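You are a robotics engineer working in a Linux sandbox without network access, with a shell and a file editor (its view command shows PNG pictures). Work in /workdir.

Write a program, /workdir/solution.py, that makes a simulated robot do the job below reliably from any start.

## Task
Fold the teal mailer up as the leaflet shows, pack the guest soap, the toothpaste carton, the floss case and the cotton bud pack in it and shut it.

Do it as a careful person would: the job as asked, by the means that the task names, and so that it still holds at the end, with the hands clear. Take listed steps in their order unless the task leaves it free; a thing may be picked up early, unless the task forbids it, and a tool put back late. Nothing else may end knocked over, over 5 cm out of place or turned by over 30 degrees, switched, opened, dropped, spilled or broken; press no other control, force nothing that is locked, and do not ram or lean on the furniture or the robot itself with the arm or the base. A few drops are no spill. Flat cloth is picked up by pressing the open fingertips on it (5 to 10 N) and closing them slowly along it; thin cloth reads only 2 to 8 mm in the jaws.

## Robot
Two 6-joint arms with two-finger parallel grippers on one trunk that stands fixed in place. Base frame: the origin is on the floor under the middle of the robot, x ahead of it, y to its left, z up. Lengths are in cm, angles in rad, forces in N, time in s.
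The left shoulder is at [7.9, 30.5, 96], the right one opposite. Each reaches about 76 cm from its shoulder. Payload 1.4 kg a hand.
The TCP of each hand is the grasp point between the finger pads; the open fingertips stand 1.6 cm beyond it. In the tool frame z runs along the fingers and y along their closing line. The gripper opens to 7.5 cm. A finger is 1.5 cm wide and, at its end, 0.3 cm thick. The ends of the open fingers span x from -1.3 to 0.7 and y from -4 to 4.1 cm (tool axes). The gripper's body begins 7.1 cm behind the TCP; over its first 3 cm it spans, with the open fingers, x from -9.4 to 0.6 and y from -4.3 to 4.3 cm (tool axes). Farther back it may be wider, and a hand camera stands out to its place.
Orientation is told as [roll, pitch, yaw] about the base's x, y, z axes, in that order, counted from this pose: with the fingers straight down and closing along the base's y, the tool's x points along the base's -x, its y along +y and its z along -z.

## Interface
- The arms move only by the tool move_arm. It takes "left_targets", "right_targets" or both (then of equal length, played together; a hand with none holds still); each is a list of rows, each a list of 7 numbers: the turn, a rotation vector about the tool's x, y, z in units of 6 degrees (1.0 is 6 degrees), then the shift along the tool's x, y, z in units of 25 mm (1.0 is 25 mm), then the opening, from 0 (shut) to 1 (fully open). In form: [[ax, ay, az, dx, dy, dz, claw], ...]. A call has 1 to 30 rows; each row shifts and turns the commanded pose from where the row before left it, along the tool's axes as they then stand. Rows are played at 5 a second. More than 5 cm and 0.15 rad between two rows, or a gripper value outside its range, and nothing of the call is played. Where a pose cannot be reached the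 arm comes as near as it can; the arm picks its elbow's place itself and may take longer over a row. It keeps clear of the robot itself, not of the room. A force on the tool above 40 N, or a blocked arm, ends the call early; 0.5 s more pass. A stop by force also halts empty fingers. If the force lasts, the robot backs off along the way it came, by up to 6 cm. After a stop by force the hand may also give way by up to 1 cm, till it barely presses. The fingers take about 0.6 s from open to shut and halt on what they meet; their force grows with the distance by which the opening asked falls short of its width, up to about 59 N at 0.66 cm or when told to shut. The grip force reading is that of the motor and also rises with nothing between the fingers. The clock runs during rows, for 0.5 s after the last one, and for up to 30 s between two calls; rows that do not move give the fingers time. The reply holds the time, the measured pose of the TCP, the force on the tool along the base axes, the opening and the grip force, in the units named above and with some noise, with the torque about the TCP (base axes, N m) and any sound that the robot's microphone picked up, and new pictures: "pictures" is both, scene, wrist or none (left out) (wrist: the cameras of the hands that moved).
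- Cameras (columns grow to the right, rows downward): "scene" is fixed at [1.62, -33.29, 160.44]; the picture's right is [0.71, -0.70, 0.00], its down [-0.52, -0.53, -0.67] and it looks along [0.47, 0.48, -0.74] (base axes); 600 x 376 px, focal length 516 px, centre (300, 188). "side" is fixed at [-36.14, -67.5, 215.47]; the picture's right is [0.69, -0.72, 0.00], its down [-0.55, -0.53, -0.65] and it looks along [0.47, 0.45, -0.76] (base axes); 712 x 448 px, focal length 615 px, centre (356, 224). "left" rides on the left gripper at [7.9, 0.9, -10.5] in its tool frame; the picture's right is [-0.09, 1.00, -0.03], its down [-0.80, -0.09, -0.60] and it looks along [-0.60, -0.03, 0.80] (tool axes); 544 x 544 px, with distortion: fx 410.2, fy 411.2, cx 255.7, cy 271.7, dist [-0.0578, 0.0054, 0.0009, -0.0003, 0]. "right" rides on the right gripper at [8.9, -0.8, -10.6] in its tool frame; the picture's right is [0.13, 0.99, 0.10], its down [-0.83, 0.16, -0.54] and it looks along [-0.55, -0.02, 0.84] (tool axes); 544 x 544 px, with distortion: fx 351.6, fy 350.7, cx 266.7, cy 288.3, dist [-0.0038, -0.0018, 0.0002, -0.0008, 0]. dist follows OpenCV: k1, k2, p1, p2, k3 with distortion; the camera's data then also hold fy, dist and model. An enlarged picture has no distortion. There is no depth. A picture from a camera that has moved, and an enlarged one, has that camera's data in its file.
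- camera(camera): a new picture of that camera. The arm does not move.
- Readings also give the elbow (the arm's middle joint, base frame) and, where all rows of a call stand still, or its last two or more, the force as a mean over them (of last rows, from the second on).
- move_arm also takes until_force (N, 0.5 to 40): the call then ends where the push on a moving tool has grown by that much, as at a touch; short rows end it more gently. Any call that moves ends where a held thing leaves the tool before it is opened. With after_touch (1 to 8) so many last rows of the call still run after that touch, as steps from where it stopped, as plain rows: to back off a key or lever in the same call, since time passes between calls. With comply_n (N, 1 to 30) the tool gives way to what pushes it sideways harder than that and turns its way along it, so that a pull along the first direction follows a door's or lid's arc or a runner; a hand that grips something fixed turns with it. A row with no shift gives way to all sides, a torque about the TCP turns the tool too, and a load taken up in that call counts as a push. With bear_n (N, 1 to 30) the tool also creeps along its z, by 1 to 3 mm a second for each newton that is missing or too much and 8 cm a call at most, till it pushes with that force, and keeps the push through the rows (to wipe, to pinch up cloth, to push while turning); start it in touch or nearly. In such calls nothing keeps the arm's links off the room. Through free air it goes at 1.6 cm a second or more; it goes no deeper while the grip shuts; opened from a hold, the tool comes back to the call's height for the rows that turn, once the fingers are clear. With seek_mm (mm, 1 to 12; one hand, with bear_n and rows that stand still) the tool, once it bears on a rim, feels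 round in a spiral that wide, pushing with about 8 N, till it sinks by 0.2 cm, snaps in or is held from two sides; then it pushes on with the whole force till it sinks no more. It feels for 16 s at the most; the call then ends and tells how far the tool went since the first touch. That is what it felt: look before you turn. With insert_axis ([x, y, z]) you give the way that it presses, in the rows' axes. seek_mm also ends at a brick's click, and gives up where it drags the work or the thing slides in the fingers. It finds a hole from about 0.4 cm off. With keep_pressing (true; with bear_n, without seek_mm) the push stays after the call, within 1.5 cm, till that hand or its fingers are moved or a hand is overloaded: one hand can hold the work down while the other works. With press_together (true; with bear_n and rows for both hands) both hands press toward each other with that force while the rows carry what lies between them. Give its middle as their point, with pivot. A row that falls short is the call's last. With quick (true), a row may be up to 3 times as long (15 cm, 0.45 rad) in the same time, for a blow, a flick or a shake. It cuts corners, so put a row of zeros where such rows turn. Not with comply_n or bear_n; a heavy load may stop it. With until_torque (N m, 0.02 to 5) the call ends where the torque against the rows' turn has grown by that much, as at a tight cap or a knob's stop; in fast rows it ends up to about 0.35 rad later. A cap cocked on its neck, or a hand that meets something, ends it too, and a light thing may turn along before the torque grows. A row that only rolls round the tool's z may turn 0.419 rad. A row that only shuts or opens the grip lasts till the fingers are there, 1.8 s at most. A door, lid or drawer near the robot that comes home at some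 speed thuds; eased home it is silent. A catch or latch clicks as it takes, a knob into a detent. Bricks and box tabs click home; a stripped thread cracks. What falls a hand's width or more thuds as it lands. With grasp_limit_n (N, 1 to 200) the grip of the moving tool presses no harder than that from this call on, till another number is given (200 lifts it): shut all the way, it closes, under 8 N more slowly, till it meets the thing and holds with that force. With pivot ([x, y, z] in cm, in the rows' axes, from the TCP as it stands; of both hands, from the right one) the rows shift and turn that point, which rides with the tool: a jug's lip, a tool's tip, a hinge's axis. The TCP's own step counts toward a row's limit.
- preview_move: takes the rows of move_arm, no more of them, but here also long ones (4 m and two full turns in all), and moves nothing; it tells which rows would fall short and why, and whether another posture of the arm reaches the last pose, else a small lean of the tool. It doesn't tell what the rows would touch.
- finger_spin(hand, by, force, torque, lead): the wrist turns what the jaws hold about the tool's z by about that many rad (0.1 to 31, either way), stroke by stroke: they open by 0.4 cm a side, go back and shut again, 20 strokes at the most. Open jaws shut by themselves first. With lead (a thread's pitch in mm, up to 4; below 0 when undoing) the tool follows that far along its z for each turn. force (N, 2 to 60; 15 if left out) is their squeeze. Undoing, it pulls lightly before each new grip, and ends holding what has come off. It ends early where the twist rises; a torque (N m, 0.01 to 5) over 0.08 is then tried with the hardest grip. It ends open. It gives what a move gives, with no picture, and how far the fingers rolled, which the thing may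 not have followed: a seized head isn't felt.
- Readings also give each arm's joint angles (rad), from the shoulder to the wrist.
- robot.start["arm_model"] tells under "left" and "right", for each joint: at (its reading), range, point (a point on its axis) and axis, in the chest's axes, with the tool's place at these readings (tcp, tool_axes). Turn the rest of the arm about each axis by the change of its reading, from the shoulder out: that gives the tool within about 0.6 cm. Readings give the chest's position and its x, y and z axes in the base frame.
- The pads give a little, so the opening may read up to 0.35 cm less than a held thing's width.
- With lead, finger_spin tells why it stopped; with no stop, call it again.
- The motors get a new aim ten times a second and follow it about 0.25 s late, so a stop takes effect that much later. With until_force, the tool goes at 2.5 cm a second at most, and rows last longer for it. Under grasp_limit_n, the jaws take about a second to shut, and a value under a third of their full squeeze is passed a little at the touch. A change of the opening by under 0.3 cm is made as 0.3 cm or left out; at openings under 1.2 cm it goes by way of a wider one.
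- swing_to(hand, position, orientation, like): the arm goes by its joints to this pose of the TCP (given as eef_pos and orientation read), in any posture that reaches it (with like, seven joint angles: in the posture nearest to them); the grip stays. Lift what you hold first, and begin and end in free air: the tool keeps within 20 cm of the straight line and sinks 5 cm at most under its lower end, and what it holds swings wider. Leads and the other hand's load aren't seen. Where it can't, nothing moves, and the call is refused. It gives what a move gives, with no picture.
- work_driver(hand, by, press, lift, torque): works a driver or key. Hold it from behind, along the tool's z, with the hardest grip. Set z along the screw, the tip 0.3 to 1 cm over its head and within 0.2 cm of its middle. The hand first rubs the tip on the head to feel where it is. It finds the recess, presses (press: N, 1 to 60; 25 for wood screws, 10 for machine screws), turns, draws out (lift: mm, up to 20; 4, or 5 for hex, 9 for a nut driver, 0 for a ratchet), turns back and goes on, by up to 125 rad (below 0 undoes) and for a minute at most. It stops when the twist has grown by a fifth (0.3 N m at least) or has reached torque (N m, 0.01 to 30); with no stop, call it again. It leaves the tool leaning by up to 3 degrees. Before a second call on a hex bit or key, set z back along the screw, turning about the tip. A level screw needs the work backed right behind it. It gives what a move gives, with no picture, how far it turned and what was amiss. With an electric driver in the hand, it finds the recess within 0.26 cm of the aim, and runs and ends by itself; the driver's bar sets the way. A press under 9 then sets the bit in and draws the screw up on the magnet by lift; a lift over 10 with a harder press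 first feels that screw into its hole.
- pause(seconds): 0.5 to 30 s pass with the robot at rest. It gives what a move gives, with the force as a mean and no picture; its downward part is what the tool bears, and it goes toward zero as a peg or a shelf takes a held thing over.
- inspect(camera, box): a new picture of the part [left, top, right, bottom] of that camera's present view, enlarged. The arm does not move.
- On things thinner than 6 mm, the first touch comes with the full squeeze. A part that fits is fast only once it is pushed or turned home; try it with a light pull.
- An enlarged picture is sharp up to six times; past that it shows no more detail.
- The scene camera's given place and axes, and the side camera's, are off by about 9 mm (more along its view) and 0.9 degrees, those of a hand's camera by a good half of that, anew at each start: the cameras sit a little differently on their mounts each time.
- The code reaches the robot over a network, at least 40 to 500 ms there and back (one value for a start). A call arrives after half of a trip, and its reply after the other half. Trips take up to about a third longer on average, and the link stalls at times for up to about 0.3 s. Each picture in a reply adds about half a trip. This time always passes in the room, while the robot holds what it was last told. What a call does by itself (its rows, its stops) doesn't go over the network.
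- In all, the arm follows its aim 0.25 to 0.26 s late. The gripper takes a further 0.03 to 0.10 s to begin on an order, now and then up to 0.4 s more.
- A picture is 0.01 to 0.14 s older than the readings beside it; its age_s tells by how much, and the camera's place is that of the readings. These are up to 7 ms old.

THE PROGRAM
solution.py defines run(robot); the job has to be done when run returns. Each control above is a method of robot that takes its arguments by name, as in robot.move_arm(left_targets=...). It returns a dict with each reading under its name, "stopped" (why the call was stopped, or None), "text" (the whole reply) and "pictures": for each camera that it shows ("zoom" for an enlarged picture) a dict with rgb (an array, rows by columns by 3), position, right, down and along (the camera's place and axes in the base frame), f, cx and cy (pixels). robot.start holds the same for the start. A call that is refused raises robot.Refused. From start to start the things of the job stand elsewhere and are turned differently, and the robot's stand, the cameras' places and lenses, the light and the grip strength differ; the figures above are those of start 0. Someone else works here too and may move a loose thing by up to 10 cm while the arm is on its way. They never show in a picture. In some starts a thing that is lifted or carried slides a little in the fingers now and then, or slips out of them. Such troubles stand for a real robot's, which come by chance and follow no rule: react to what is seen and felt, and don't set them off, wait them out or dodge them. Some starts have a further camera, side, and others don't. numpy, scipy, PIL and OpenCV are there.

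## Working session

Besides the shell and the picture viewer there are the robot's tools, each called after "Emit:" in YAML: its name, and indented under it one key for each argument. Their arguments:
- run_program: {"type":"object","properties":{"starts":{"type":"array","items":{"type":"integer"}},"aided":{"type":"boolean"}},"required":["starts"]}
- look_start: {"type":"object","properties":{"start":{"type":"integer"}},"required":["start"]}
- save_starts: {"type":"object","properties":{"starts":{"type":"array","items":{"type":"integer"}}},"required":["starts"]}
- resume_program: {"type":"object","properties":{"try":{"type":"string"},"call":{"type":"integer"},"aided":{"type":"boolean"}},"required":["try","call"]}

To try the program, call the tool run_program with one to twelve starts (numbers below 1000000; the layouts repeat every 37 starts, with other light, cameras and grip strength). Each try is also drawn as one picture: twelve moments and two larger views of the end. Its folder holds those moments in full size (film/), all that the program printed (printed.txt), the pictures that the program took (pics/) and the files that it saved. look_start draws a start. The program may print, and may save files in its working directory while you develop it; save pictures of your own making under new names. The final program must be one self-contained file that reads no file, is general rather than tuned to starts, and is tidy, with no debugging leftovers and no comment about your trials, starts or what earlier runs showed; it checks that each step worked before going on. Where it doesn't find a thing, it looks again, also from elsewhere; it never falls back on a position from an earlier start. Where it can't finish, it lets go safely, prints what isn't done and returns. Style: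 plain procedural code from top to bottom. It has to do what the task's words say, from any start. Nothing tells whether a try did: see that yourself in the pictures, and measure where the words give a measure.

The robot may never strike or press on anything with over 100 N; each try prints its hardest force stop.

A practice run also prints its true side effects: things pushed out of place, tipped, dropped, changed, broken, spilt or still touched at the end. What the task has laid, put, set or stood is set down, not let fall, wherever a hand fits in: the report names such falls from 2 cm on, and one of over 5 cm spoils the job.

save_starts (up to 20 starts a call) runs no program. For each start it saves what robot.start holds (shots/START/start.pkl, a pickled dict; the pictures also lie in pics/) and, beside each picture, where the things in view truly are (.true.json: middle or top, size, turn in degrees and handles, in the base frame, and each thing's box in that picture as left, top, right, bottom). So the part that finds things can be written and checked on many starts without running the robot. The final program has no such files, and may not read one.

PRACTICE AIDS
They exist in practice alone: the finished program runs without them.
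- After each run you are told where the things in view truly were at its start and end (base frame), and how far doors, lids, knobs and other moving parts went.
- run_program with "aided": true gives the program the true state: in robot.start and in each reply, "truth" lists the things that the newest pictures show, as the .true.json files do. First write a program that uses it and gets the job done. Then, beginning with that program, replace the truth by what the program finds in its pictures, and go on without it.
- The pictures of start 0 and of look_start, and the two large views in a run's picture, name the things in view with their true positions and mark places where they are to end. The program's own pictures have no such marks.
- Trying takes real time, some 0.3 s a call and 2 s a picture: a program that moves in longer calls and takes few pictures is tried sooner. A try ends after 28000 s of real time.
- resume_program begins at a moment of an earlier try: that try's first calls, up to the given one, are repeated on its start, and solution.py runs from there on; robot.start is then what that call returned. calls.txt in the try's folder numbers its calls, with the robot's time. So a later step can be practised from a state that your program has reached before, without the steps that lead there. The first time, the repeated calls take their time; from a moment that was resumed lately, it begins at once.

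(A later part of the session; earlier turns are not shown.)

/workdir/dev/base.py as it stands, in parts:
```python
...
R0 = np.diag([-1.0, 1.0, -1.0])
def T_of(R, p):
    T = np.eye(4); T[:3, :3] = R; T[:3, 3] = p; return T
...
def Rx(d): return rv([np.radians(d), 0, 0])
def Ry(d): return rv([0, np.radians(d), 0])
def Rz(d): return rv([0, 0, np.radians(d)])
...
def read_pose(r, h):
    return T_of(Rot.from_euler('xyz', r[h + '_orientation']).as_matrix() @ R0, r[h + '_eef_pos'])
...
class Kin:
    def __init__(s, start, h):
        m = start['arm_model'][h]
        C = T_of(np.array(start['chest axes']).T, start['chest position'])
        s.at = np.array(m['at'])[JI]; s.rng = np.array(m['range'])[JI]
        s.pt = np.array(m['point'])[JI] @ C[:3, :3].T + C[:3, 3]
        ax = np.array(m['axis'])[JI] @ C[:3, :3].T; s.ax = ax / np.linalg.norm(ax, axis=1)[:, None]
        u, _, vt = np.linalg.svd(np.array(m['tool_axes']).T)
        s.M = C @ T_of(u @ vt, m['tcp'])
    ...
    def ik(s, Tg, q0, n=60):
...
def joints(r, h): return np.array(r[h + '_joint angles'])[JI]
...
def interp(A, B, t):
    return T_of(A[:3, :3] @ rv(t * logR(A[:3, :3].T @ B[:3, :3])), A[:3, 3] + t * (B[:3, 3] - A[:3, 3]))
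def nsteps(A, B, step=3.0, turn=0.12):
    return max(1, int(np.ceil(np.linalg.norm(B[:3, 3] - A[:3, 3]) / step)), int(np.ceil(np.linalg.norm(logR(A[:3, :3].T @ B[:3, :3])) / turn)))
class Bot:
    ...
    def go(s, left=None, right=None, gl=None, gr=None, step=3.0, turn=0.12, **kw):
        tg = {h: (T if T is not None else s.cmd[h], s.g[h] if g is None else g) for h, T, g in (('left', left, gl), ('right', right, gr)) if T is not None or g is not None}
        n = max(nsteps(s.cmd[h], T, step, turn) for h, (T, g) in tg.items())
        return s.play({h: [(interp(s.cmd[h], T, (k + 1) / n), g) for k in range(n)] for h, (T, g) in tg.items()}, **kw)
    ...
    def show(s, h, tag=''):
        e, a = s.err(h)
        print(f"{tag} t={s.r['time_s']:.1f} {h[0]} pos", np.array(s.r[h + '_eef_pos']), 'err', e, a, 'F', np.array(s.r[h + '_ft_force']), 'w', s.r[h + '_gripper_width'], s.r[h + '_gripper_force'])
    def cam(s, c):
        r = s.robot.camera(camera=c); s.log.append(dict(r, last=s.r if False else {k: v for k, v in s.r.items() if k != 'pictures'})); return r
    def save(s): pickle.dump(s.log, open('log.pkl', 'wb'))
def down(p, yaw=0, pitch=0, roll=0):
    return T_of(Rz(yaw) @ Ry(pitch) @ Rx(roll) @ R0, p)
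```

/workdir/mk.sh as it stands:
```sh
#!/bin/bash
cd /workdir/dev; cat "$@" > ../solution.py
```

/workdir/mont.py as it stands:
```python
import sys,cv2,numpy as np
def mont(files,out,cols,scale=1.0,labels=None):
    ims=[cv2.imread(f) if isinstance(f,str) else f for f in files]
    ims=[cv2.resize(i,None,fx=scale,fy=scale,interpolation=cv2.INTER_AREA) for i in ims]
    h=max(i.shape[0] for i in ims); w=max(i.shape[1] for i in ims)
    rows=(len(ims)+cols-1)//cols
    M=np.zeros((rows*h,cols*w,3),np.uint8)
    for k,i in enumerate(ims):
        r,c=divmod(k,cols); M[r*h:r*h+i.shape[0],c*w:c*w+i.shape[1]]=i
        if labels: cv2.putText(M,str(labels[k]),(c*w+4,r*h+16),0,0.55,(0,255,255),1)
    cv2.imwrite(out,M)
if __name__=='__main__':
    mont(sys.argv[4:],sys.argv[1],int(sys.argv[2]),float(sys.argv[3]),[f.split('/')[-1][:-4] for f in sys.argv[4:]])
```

Emit:
run_program:
  starts: [0]

```text
start 0: the program ran to its end; ended at 32 s after 18 calls; force stops 0; side effects: none; picture: runs/004_start0/film.png
truly, at the start (base frame, cm): teal mailer middle [40.7, 19.9, 73.9], turned -97.0 degrees; guest soap middle [54.3, 47.6, 74.7], turned -84.0 degrees; teal mailer inside top [41.1, 19.8, 74.0], turned -97.0 degrees; toothpaste carton middle [69.0, 0.3, 74.7], turned -58.0 degrees; floss case middle [41.3, 50.4, 74.6], turned -47.0 degrees; cotton bud pack middle [51.7, -20.3, 74.6], turned 56.0 degrees; teal mailer left front ear middle [33.4, 33.4, 73.9], turned to -0.0 degrees (shut 90.0, open 0.0); teal mailer left wall top middle [42.6, 36.5, 73.9], turned to 0.0 degrees (shut 90.0, open 0.0); teal mailer left outer wall middle [42.3, 33.2, 73.9], turned to -0.0 degrees (shut 90.0, open 0.0); teal mailer left inner wall middle [43.0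, 39.9, 73.9], turned to 0.0 degrees (shut 90.0, open 0.0); teal mailer front wall middle [31.8, 20.9, 73.9], turned to 0.0 degrees (shut 90.0, open 0.0); teal mailer left back ear middle [50.9, 31.4, 73.9], turned to 0.0 degrees (shut 90.0, open 0.0); teal mailer back wall middle [49.6, 18.8, 73.9], turned to -0.0 degrees (shut 90.0, open 0.0); teal mailer right front ear middle [30.5, 8.4, 73.9], turned to -0.0 degrees (shut 90.0, open 0.0); teal mailer left lid wing middle [59.7, 29.2, 73.9], turned to 0.0 degrees (shut 90.0, open 0.0); teal mailer right outer wall middle [39.1, 6.6, 73.9], turned to -0.0 degrees (shut 90.0, open 0.0)
truly, at the end (base frame, cm): teal mailer middle [40.7, 19.9, 73.9], turned -97.0 degrees; guest soap middle [54.3, 47.6, 74.7], turned -84.0 degrees; teal mailer inside top [41.1, 19.8, 74.0], turned -97.0 degrees; toothpaste carton middle [69.0, 0.3, 74.7], turned -58.0 degrees; floss case middle [41.3, 50.4, 74.6], turned -47.0 degrees; cotton bud pack middle [51.7, -20.3, 74.6], turned 56.0 degrees; teal mailer right outer wall middle [39.1, 6.6, 73.9], turned to -0.0 degrees (shut 90.0, open 0.0); teal mailer back wall middle [49.6, 18.8, 73.9], turned to -0.0 degrees (shut 90.0, open 0.0); teal mailer right inner wall middle [38.4, -0.1, 73.9], turned to 0.0 degrees (shut 90.0, open 0.0); teal mailer right back ear middle [48.0, 6.3, 73.9], turned to 0.0 degrees (shut 90.0, open 0.0); teal mailer right wall top middle [38.7, 3.2, 73.9], turned to 0.0 degrees (shut 90.0, open 0.0); teal mailer front wall middle [31.8, 20.9, 73.9], turned to 0.0 degrees (shut 90.0, open 0.0); teal mailer right front ear middle [30.5, 8.4, 73.9], turned to -0.0 degrees (shut 90.0, open 0.0); teal mailer lid middle [58.3, 17.8, 73.9], turned to -0.0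 degrees (shut 90.0, open 0.0); teal mailer right lid wing middle [57.1, 6.4, 73.9], turned to 0.0 degrees (shut 90.0, open 0.0); teal mailer left outer wall middle [42.3, 33.2, 73.9], turned to -0.0 degrees (shut 90.0, open 0.0)
truly, parts that move: teal mailer left front ear turns from 90 (shut) to 0 (open) degrees: -0 at the start, -0 to -0 on the way, -0 at the end; teal mailer left wall top turns from 90 (shut) to 0 (open) degrees: 0 at the start, 0 to 0 on the way, 0 at the end; teal mailer left outer wall turns from 90 (shut) to 0 (open) degrees: -0 at the start, -0 to -0 on the way, -0 at the end; teal mailer left inner wall turns from 90 (shut) to 0 (open) degrees: 0 at the start, 0 to 0 on the way, 0 at the end; teal mailer front wall turns from 90 (shut) to 0 (open) degrees: 0 at the start, 0 to 0 on the way, 0 at the end; teal mailer left back ear turns from 90 (shut) to 0 (open) degrees: 0 at the start, 0 to 0 on the way, 0 at the end; teal mailer back wall turns from 90 (shut) to 0 (open) degrees: -0 at the start, -0 to -0 on the way, -0 at the end; teal mailer right front ear turns from 90 (shut) to 0 (open) degrees: -0 at the start, -0 to -0 on the way, -0 at the end
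 t=6.8 r pos [41.87 -7.91 92.1 ] err [-0.13  0.09  0.1 ] [-0.21 -0.33 -0.27] F [-0.3  0.5 -0.4] w 7.5 0.0
[ 0.33  0.35  1.77  0.64  0.77 -1.08]
```

```bash
cd /workdir; python3 mont.py m.png 3 1 $(ls runs/004_start0/pics/*right.png | tail -8) $(ls runs/004_start0/pics/*left.png | tail -1)
```

```text
(no output)
```

View /workdir/m.png

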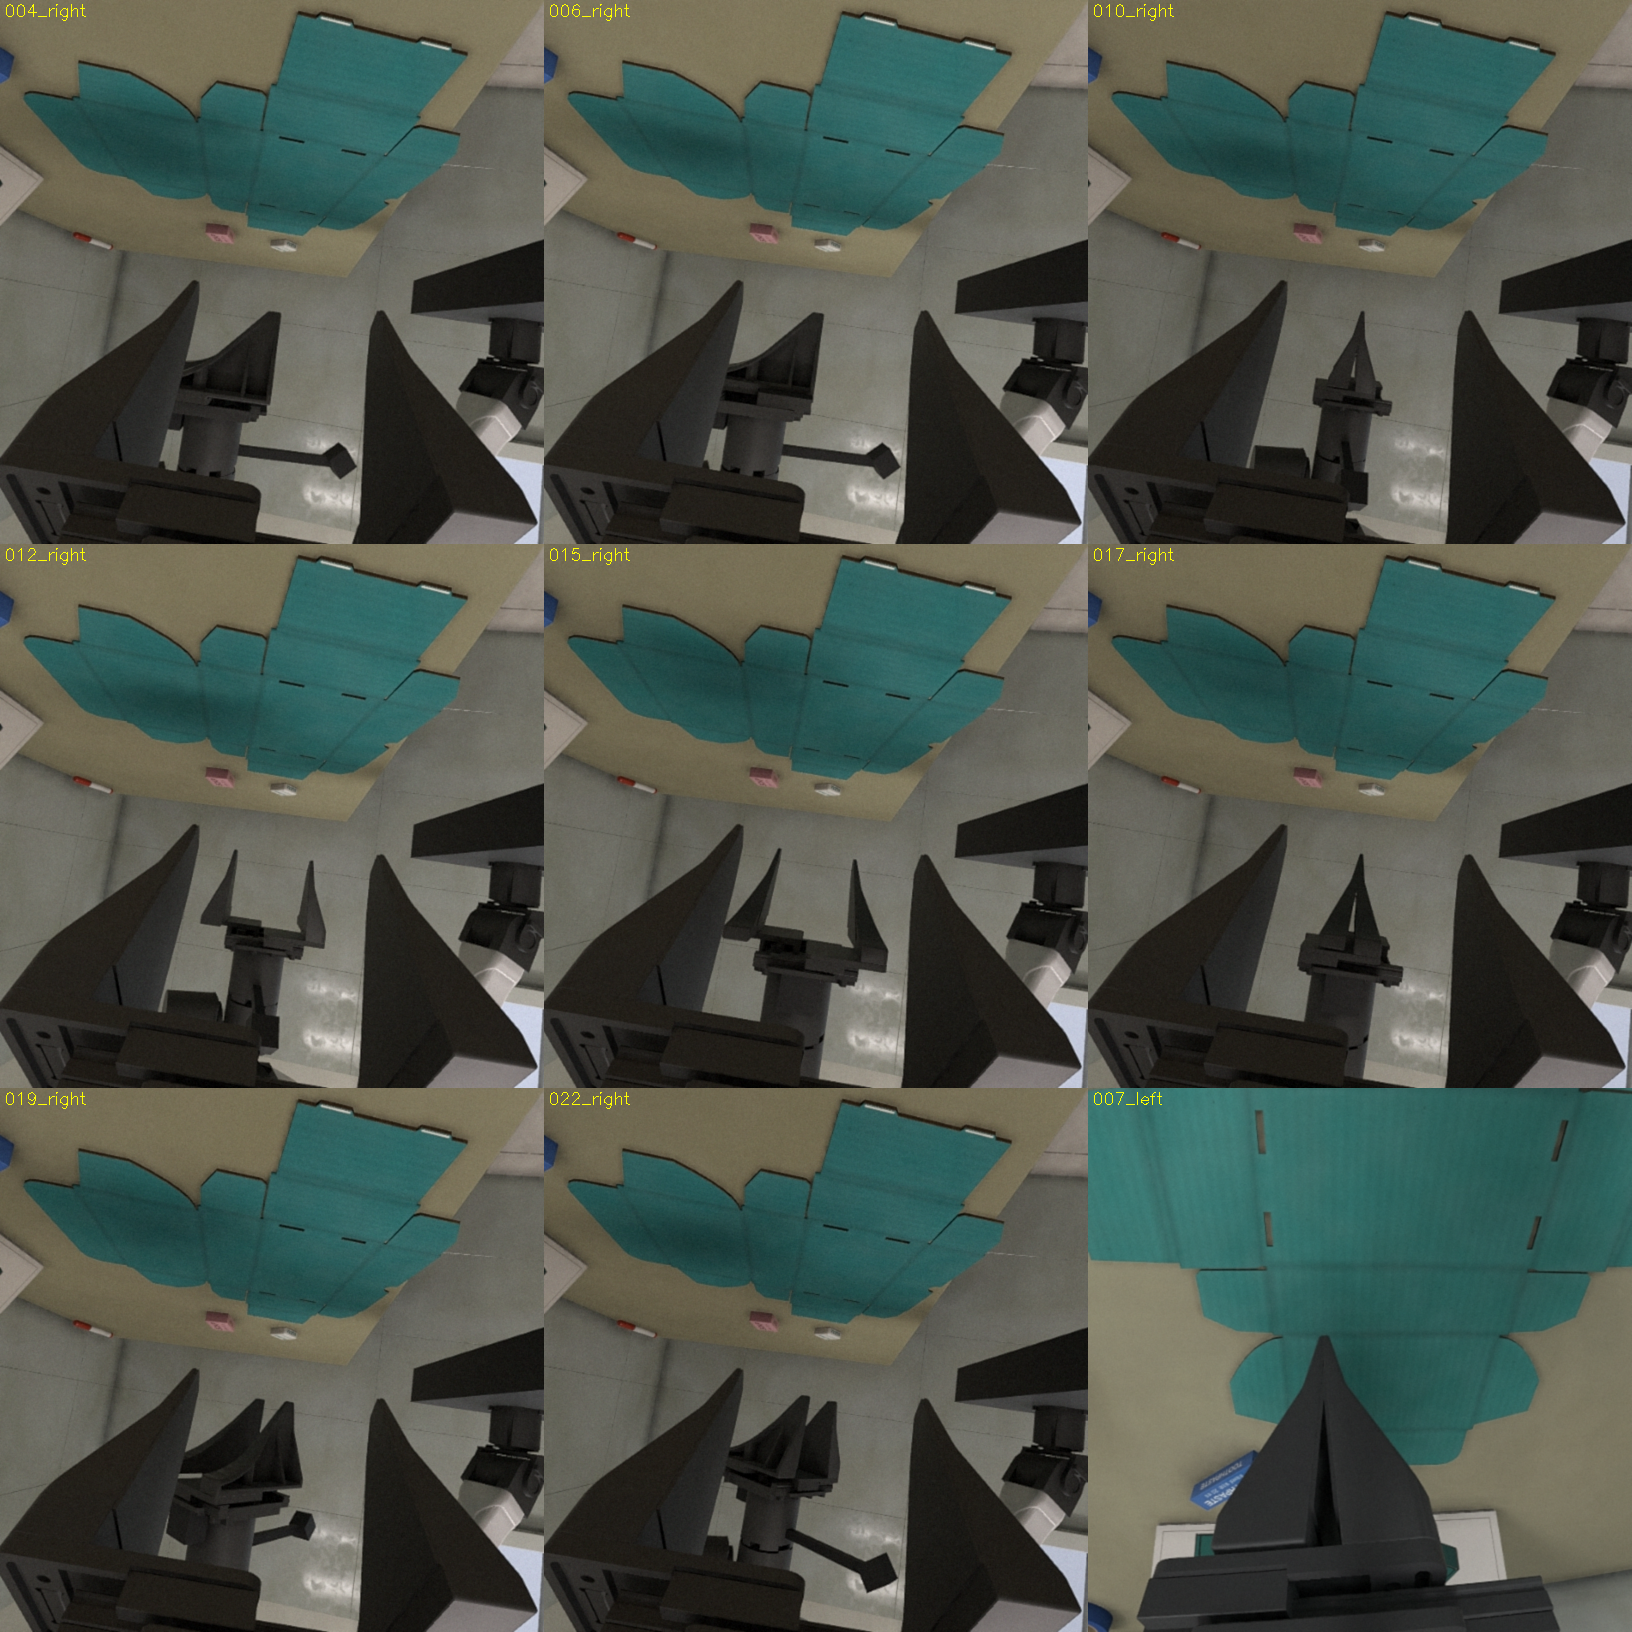

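```bash
cd /workdir; cat > dev/e3.py <<'E'
def run(robot):
    b = Bot(robot)
    try:
        for y in (135, 195, 255):
            for x in (160, 235, 310):
                r = robot.inspect(camera='scene', box=[x, y, x + 100, y + 63]); b.log.append(r)
        b.go(left=down([42, 14, 92], 0, 0), right=down([40, -12, 90], 0, 0), hold=1)
        b.go(right=down([39, -14, 90], 90, -55), hold=1); b.show('right')
        b.go(gl=0.0, hold=3); r = b.cam('right')
        for yaw, g in ((0, 0), (90, 0), (90, 1.0)):
            b.go(left=down([42, 14, 92], yaw, 0), gl=g, hold=3)
            r = robot.inspect(camera='right', box=[180, 250, 380, 450]); b.log.append(dict(r, last=b.r))
    finally:
        b.save()
E
./mk.sh base.py e3.py
```

```text
(no output)
```

Emit:
run_program:
  starts: [0]
  aided: true

```text
start 0: the program ran to its end; ended at 20 s after 19 calls; force stops 0; side effects: none; picture: runs/005_start0/film.png
truly, at the start (base frame, cm): teal mailer middle [40.7, 19.9, 73.9], turned -97.0 degrees; guest soap middle [54.3, 47.6, 74.7], turned -84.0 degrees; teal mailer inside top [41.1, 19.8, 74.0], turned -97.0 degrees; toothpaste carton middle [69.0, 0.3, 74.7], turned -58.0 degrees; floss case middle [41.3, 50.4, 74.6], turned -47.0 degrees; cotton bud pack middle [51.7, -20.3, 74.6], turned 56.0 degrees; teal mailer left front ear middle [33.4, 33.4, 73.9], turned to -0.0 degrees (shut 90.0, open 0.0); teal mailer left wall top middle [42.6, 36.5, 73.9], turned to 0.0 degrees (shut 90.0, open 0.0); teal mailer left outer wall middle [42.3, 33.2, 73.9], turned to -0.0 degrees (shut 90.0, open 0.0); teal mailer left inner wall middle [43.0, 39.9, 73.9], turned to 0.0 degrees (shut 90.0, open 0.0); teal mailer front wall middle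 [31.8, 20.9, 73.9], turned to 0.0 degrees (shut 90.0, open 0.0); teal mailer left back ear middle [50.9, 31.4, 73.9], turned to 0.0 degrees (shut 90.0, open 0.0); teal mailer back wall middle [49.6, 18.8, 73.9], turned to -0.0 degrees (shut 90.0, open 0.0); teal mailer right front ear middle [30.5, 8.4, 73.9], turned to -0.0 degrees (shut 90.0, open 0.0); teal mailer left lid wing middle [59.7, 29.2, 73.9], turned to 0.0 degrees (shut 90.0, open 0.0); teal mailer right outer wall middle [39.1, 6.6, 73.9], turned to -0.0 degrees (shut 90.0, open 0.0)
truly, at the end (base frame, cm): teal mailer middle [40.7, 19.9, 73.9], turned -97.0 degrees; guest soap middle [54.3, 47.6, 74.7], turned -84.0 degrees; teal mailer inside top [41.1, 19.8, 74.0], turned -97.0 degrees; toothpaste carton middle [69.0, 0.3, 74.7], turned -58.0 degrees; floss case middle [41.3, 50.4, 74.6], turned -47.0 degrees; cotton bud pack middle [51.7, -20.3, 74.6], turned 56.0 degrees; teal mailer right outer wall middle [39.1, 6.6, 73.9], turned to -0.0 degrees (shut 90.0, open 0.0); teal mailer back wall middle [49.6, 18.8, 73.9], turned to -0.0 degrees (shut 90.0, open 0.0); teal mailer right back ear middle [48.0, 6.3, 73.9], turned to 0.0 degrees (shut 90.0, open 0.0); teal mailer right wall top middle [38.7, 3.2, 73.9], turned to 0.0 degrees (shut 90.0, open 0.0); teal mailer right inner wall middle [38.4, -0.1, 73.9], turned to 0.0 degrees (shut 90.0, open 0.0); teal mailer front wall middle [31.8, 20.9, 73.9], turned to 0.0 degrees (shut 90.0, open 0.0); teal mailer right front ear middle [30.5, 8.4, 73.9], turned to -0.0 degrees (shut 90.0, open 0.0); teal mailer lid middle [58.3, 17.8, 73.9], turned to -0.0 degrees (shut 90.0, open 0.0); teal mailer right lid wing middle [57.1, 6.4, 73.9], turned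 to 0.0 degrees (shut 90.0, open 0.0); teal mailer left outer wall middle [42.3, 33.2, 73.9], turned to -0.0 degrees (shut 90.0, open 0.0)
truly, parts that move: teal mailer left front ear turns from 90 (shut) to 0 (open) degrees: -0 at the start, -0 to -0 on the way, -0 at the end; teal mailer left wall top turns from 90 (shut) to 0 (open) degrees: 0 at the start, 0 to 0 on the way, 0 at the end; teal mailer left outer wall turns from 90 (shut) to 0 (open) degrees: -0 at the start, -0 to -0 on the way, -0 at the end; teal mailer left inner wall turns from 90 (shut) to 0 (open) degrees: 0 at the start, 0 to 0 on the way, 0 at the end; teal mailer front wall turns from 90 (shut) to 0 (open) degrees: 0 at the start, 0 to 0 on the way, 0 at the end; teal mailer left back ear turns from 90 (shut) to 0 (open) degrees: 0 at the start, 0 to 0 on the way, 0 at the end; teal mailer back wall turns from 90 (shut) to 0 (open) degrees: -0 at the start, -0 to -0 on the way, -0 at the end; teal mailer right front ear turns from 90 (shut) to 0 (open) degrees: -0 at the start, -0 to -0 on the way, -0 at the end
 t=9.3 r pos [ 38.85 -14.04  89.96] err [-0.15 -0.04 -0.04] [-0.34 -0.23 -0.43] F [-1.2  0.6  0.1] w 7.5 0.0
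```

```bash
cd /workdir; cat > dev/an.py <<'E'
import sys; sys.path.insert(0,'/workdir'); sys.path.insert(0,'/workdir/dev')
from base import *
from mont import mont
def camT(p):
    R=np.array([p['right'],p['down'],p['along']]).T; u,_,vt=np.linalg.svd(R)
    return T_of(u@vt,p['position'])
def proj(p,X,T=None):
    T=camT(p) if T is None else T
    c=(np.asarray(X)-T[:3,3])@T[:3,:3]; x=c[...,0]/c[...,2]; y=c[...,1]/c[...,2]
    if 'dist' in p and p['dist'] is not None:
        k1,k2,p1,p2,k3=p['dist']; r2=x*x+y*y; d=1+k1*r2+k2*r2**2+k3*r2**3
        x,y=x*d+2*p1*x*y+p2*(r2+2*x*x),y*d+p1*(r2+2*y*y)+2*p2*x*y
    return np.stack([p['f']*x+p['cx'],p.get('fy',p['f'])*y+p['cy']],-1)
def rect(p,O,ex,ey,xr,yr,s,T=None):
    xs=np.arange(xr[0],xr[1],1/s); ys=np.arange(yr[1],yr[0],-1/s)
    X=np.array(O)+xs[None,:,None]*np.array(ex)+ys[:,None,None]*np.array(ey)
    uv=(proj(p,X,T)-0.5).astype(np.float32)
    return cv2.remap(p['rgb'],uv[...,0],uv[...,1],cv2.INTER_LINEAR)
def grid(im,xr,yr,s,step=1,col=(255,255,0)):
    im=im.copy()
    for x in np.arange(np.ceil(xr[0]),xr[1],step):
        for y in np.arange(np.ceil(yr[0]),yr[1],step):
            cv2.circle(im,(int(round((x-xr[0])*s)),int(round((yr[1]-y)*s))),2 if x%5==0 and y%5==0 else 1,(255,0,0) if x%5==0 or y%5==0 else col,-1)
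            if x%5==0 and y%5==0: cv2.putText(im,f'{x:.0f},{y:.0f}',(int((x-xr[0])*s)+3,int((yr[1]-y)*s)-3),0,0.4,(255,255,255))
    return im
def wr(f,im): cv2.imwrite(f,np.ascontiguousarray(im[...,::-1]))
def load(n):
    import glob
    return pickle.load(open(glob.glob(f'/workdir/runs/{n:03d}_*/log.pkl')[0],'rb'))
E
cat > dev/a1.py <<'E'
from an import *
L=load(5); a=np.radians(-97); ex=[np.cos(a),np.sin(a),0]; ey=[-np.sin(a),np.cos(a),0]
xr=(-27,27); yr=(-15,32); s=30
acc=None
for r in L[1:10]:
    im=rect(r['pictures']['zoom'],[40.7,19.9,74.0],ex,ey,xr,yr,s)
    m=cv2.erode((im.min(2)>0).astype(np.uint8),np.ones((5,5)))>0
    if acc is None: acc=im*0
    acc[m]=im[m]
np.save('/workdir/mosaic.npy',acc)
wr('/workdir/m.png',grid(np.clip(acc*1.7,0,255).astype(np.uint8),xr,yr,s))
E
cd dev; python3 a1.py
```

```text
(no output)
```

View /workdir/m.png

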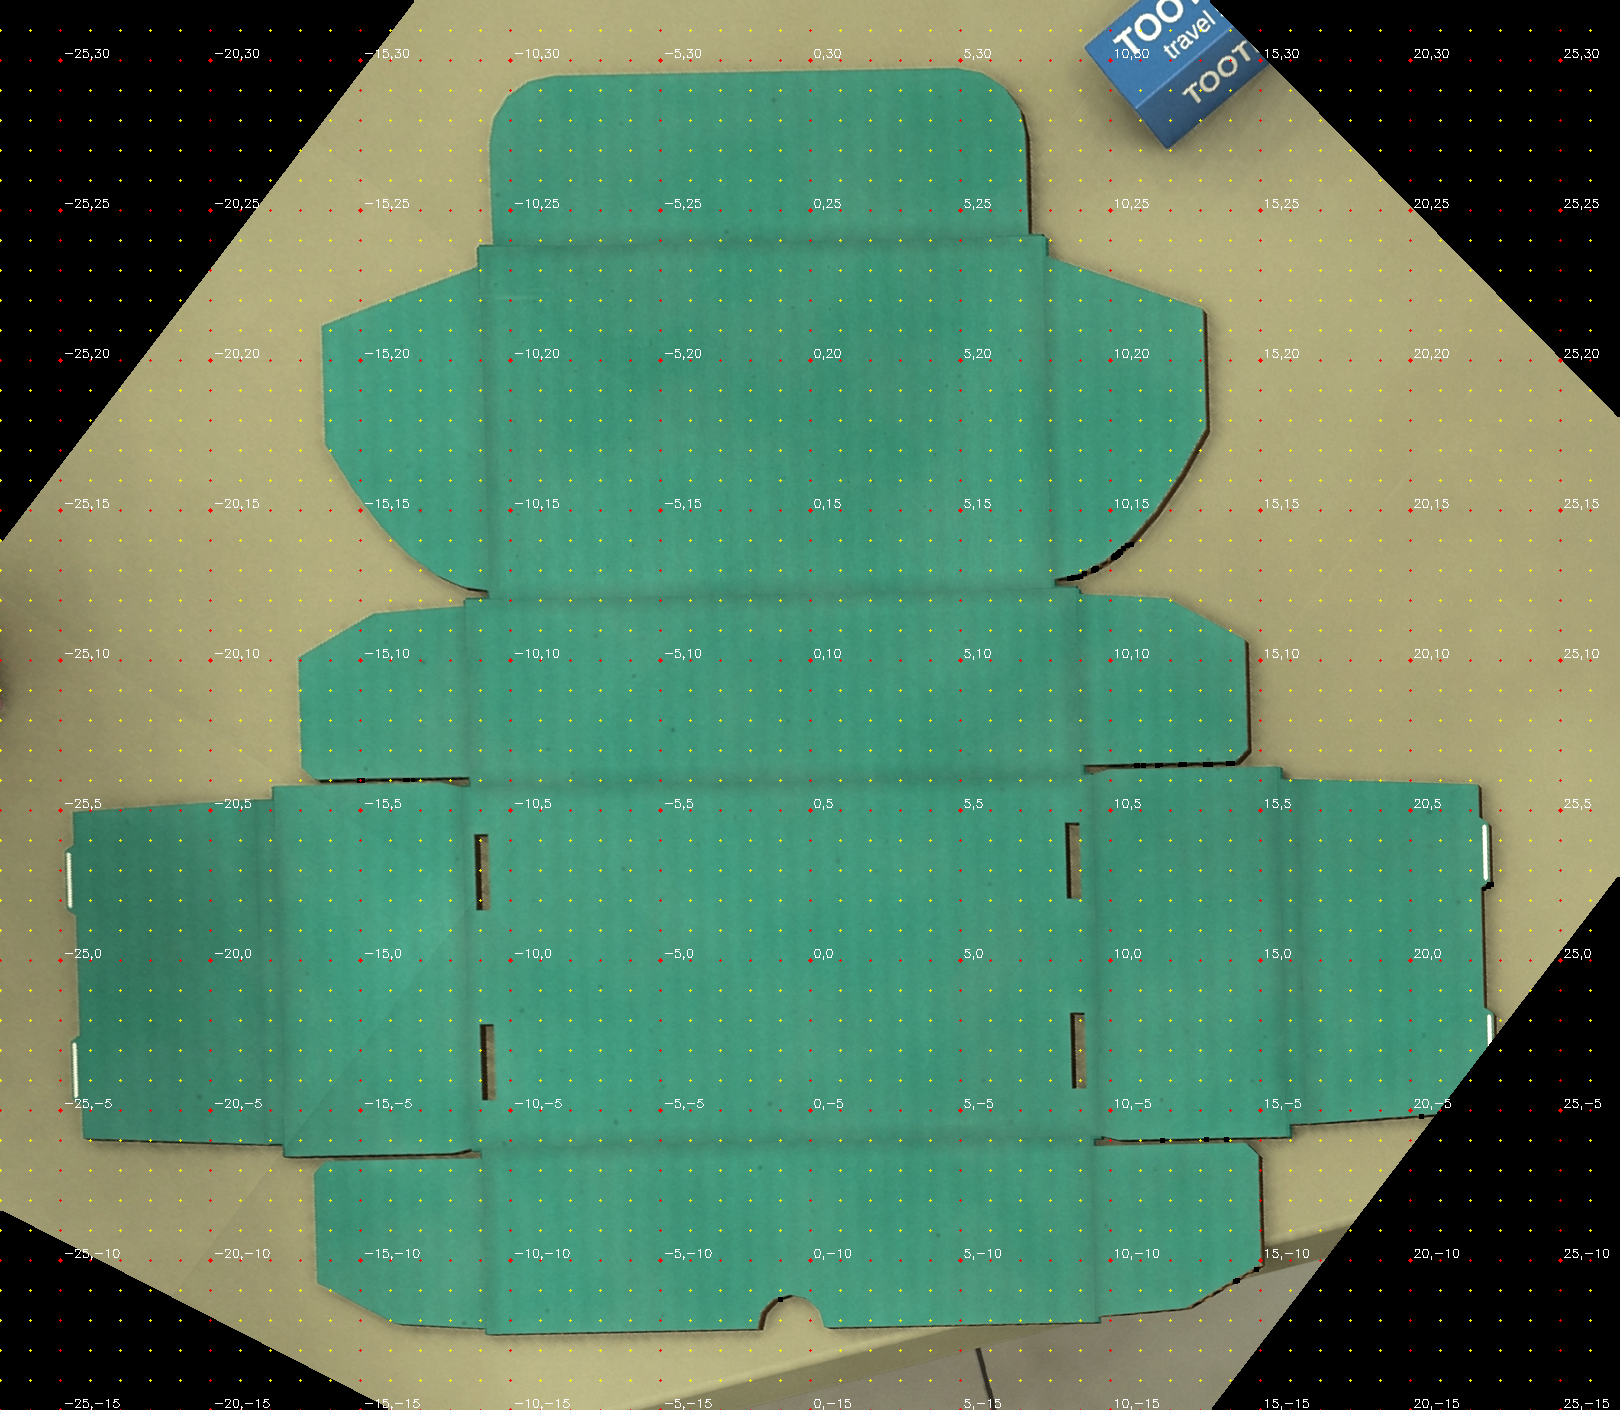

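```bash
cd /workdir/dev; cat > a2.py <<'E'
from an import *
from scipy.optimize import least_squares
pairs=dict(tuckside=[(490,145),(1027,135)],tuckbase=[(492,245),(1030,235)],lidc=[(478,246),(1047,235)],wing0=[(478,267),(1047,256)],wing1=[(322,326),(1204,311)],wing2=[(325,444),(1207,430)],wing3=[(488,592),(1056,580)],bw=[(465,599),(1080,589)],e0=[(465,605),(1080,595)],e1=[(375,614),(1170,599)],e2=[(299,657),(1245,642)],e3=[(302,767),(1248,751)],e4=[(315,779),(1237,762)],e5=[(469,777),(1085,766)],o1=[(273,787),(1282,768)],o2=[(273,800),(1282,779)],i1=[(73,812),(1479,786)],o3=[(284,1145),(1291,1125)],o4=[(284,1156),(1291,1137)],f4=[(326,1159),(1247,1143)],f3=[(314,1172),(1260,1156)],f2=[(318,1283),(1262,1268)],f1=[(395,1324),(1190,1308)],f0=[(486,1329),(1099,1317)],fw=[(486,1334),(1099,1322)],notch=[(761,1328),(827,1327)],s1=[(475,835),(1079,823)],s2=[(489,909),(1067,898)],s3=[(481,1025),(1084,1014)],s4=[(495,1100),(1072,1088)])
def f(p): p=np.array(p,float); return np.c_[p[:,0]/30-27,32-p[:,1]/30]
def H(x): return np.r_[x,1].reshape(3,3)
def ap(x,p): q=np.c_[p,np.ones(len(p))]@H(x).T; return q[:,:2]/q[:,2:]
def res(x):
    r=[];P={k:ap(x,f(v)) for k,v in pairs.items()}
    for k,q in P.items(): r+=[q[0,0]+q[1,0],q[0,1]-q[1,1]]
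    for a,b in [('e1','f1'),('e2','f2'),('e3','f3'),('e4','f4'),('o1','o4'),('o2','o3'),('s1','s3')]:
        r+=list(P[a][:,0]-P[b][:,0])
        if a!='s1': r+=list(P[a][:,1]+P[b][:,1])
    r+=list(P['s1'][:,1]+P['s4'][:,1])
    # hinge lines: tuck 23.45, lid 12.0 ; wall tops 16.42/17.1
    r+=list(3*(ap(x,f([(760,242)]))[:,1]-23.45))+list(3*(ap(x,f([(770,597)]))[:,1]-12.0))
    r+=list(3*(np.abs(ap(x,f([(283,960),(1281,960),(263,960),(1300,960)]))[:,0])-[16.42,16.42,17.1,17.1]))
    return np.array(r)
s=least_squares(res,[1,0,0,0,1,0,0,0]); print(s.x,np.abs(s.fun).max())
for k,v in pairs.items():
    q=ap(s.x,f(v)); print(k,np.array([np.abs(q[:,0]).mean(),q[:,1].mean()]),end='; ')
acc=np.load('/workdir/mosaic.npy'); A=np.array([[1/30,0,-27],[0,-1/30,32],[0,0,1]])
S=50;B=np.array([[1/S,0,-25],[0,-1/S,31],[0,0,1]])
im=cv2.warpPerspective(acc,np.linalg.inv(B)@H(s.x)@A,(27*S,35*S))
wr('/workdir/m.png',grid(np.clip(im*1.7,0,255).astype(np.uint8),(-25,2),(-4,31),S))
L=load(5)
ims=[]
for r in [r for r in L if 'zoom' in r.get('pictures',{}) and 'last' in r]:
    T=read_pose(r['last'],'left'); p=r['pictures']['zoom']
    ax=0 if not ims else 1
    im=rect(p,T[:3,3],T[:3,ax],T[:3,2],(-12,11),(-16,4),30)
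    ims.append(grid(np.clip(im*2.2,0,255).astype(np.uint8),(-12,11),(-16,4),30))
wr('/workdir/m2.png',np.hstack(ims))
E
python3 a2.py
```

```text
[ 0.99  0.03  0.92 -0.02  0.98  0.05 -0.    0.  ] 0.19879200870588498
tuckside [ 8.81 26.79]; tuckbase [ 8.83 23.55]; lidc [ 9.34 23.53]; wing0 [ 9.34 22.85]; wing1 [14.48 21.  ]; wing2 [14.49 17.15]; wing3 [ 9.34 12.29]; bw [10.11 12.03]; e0 [10.11 11.83]; e1 [13.07 11.62]; e2 [15.56 10.22]; e3 [15.57  6.65]; e4 [15.18  6.27]; e5 [10.14  6.24]; o1 [16.61  6.04]; o2 [16.61  5.65]; i1 [23.15  5.34]; o3 [16.61 -5.67]; o4 [16.62 -6.04]; f4 [15.2  -6.19]; f3 [15.61 -6.62]; f2 [ 15.59 -10.28]; f1 [ 13.13 -11.61]; f0 [ 10.13 -11.84]; fw [ 10.13 -12.01]; notch [  1.09 -11.99]; s1 [9.95 4.36]; s2 [9.52 1.92]; s3 [ 9.94 -1.88]; s4 [ 9.52 -4.32]; 
```

View /workdir/m.png

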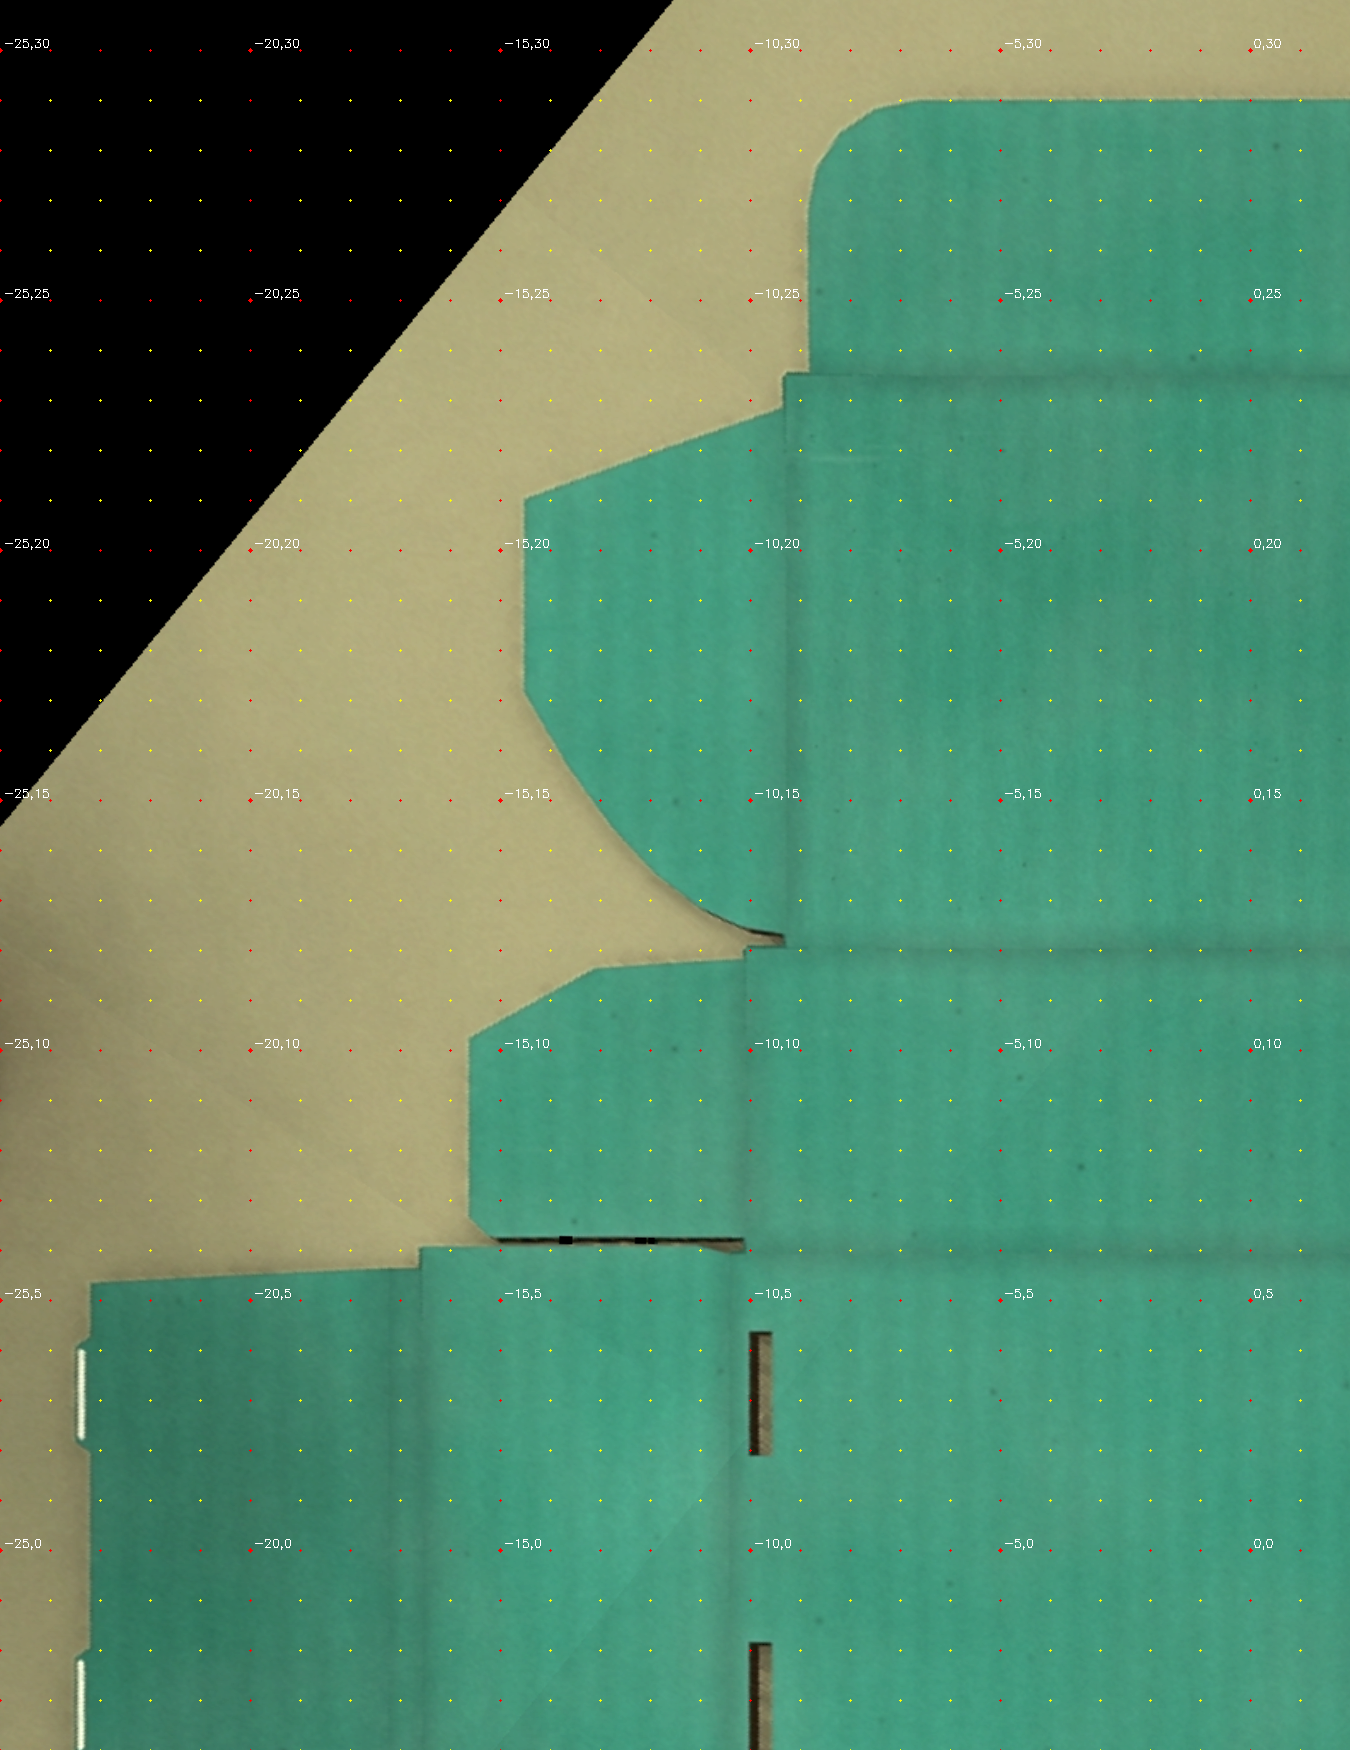

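View /workdir/m2.png

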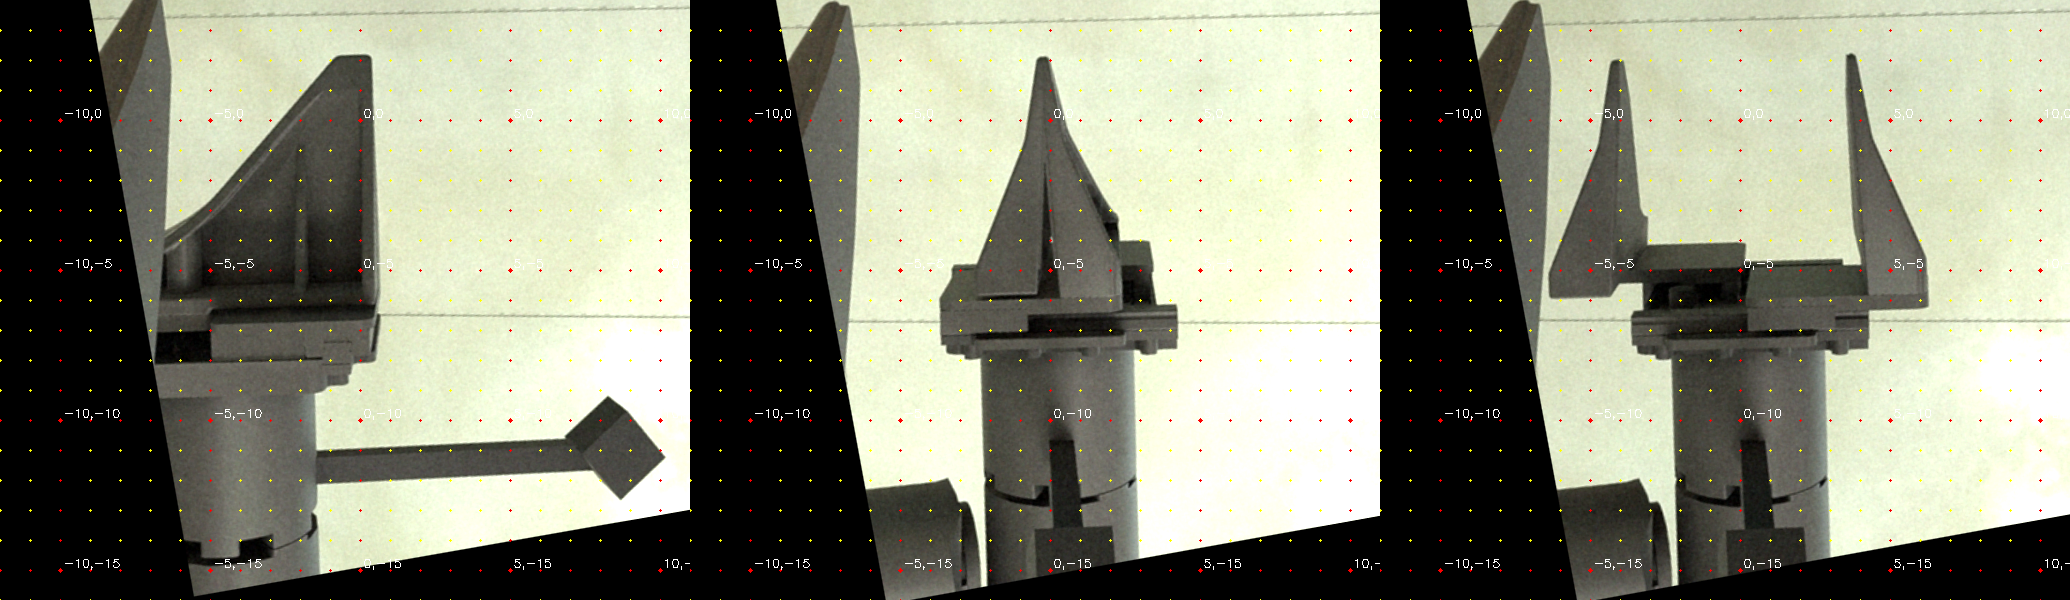

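```bash
cd /workdir; python3 - <<'E'
import pickle
L=pickle.load(open('runs/003_start0/log.pkl','rb'))
for r in L[2:4]+L[-4:]: print(len(r['truth']), [t['name'][12:] for t in r['truth'] if 'now' in t])
L=pickle.load(open('runs/005_start0/log.pkl','rb'))
for r in L[1:10:2]: print(len(r['truth']), [t['name'][12:] for t in r['truth'] if 'now' in t])
E
cat > dev/e4.py <<'E'
def run(robot):
    b = Bot(robot)
    m = [t for t in b.r['truth'] if t['name'] == 'teal mailer'][0]
    a = np.radians(m['yaw']); C = np.array(m['centre']) + 7 * np.array([-np.sin(a), np.cos(a), 0])
    rng = np.random.default_rng(1)
    try:
        b.go(left=down([28, 42, 98]), right=down([28, -42, 98]))
        for h, sg in (('left', 1), ('right', -1)):
            n = 0; k = b.kin[h]
            for _ in range(2000):
                yaw = -sg * rng.uniform(-20, 100); R = Rz(yaw) @ Ry(rng.uniform(-35, 20)) @ Rx(rng.uniform(-30, 30)) @ R0
                d = rng.uniform(26, 40); look = R @ np.array([-0.35, 0, 0.94])
                p = C + np.r_[rng.uniform(-6, 6, 2), 0] - d * look - R @ np.array([8.4, 0, -10.5])
                T = T_of(R, p)
                if p[2] < C[2] + 7 or p[0] > 55 or p[0] < 25: continue
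                q = joints(b.r, h); ok = True; N = nsteps(b.cmd[h], T)
                for i in range(N):
                    q, e = k.ik(interp(b.cmd[h], T, (i + 1) / N), q)
                    if e > 0.01 or min((q - k.rng[:, 0]).min(), (k.rng[:, 1] - q).min()) < 0.05: ok = False; break
                if not ok: continue
                b.go(**{h: T}, hold=2, pictures='wrist'); n += 1
                if any('reach' in x for x in b.r): print('short')
                if n == 16: break
            b.go(**{h: down([28, sg * 42, 98])})
    finally:
        b.save()
E
./mk.sh base.py e4.py
```

```text
16 ['left outer wall', 'front wall', 'left front ear', 'back wall', 'left wall top', 'left back ear', 'left inner wall', 'right outer wall', 'right front ear', 'lid']
16 ['left outer wall', 'front wall', 'left front ear', 'back wall', 'left wall top', 'left back ear', 'left inner wall', 'right outer wall', 'right front ear', 'lid']
16 ['right back ear', 'right outer wall', 'right wall top', 'back wall', 'right lid wing', 'right inner wall', 'lid', 'right front ear', 'front wall', 'tuck flap']
16 ['lid', 'tuck flap', 'left lid wing', 'back wall', 'right lid wing', 'left back ear', 'right back ear', 'left outer wall', 'left wall top']
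16 ['back wall', 'right back ear', 'lid', 'right outer wall', 'right lid wing', 'left back ear', 'right wall top', 'front wall', 'left lid wing', 'left outer wall']
16 ['back wall', 'right back ear', 'lid', 'right outer wall', 'right lid wing', 'left back ear', 'right wall top', 'front wall', 'left lid wing', 'left outer wall']
16 ['left front ear', 'left wall top', 'left outer wall', 'left inner wall', 'front wall', 'left back ear', 'back wall', 'right front ear', 'left lid wing', 'right outer wall']
16 ['left front ear', 'left wall top', 'left outer wall', 'left inner wall', 'front wall', 'left back ear', 'back wall', 'right front ear', 'left lid wing', 'right outer wall']
16 ['left front ear', 'left wall top', 'left outer wall', 'left inner wall', 'front wall', 'left back ear', 'back wall', 'right front ear', 'left lid wing', 'right outer wall']
16 ['left front ear', 'left wall top', 'left outer wall', 'left inner wall', 'front wall', 'left back ear', 'back wall', 'right front ear', 'left lid wing', 'right outer wall']
16 ['left front ear', 'left wall top', 'left outer wall', 'left inner wall', 'front wall', 'left back ear', 'back wall', 'right front ear', 'left lid wing', 'right outer wall']
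```

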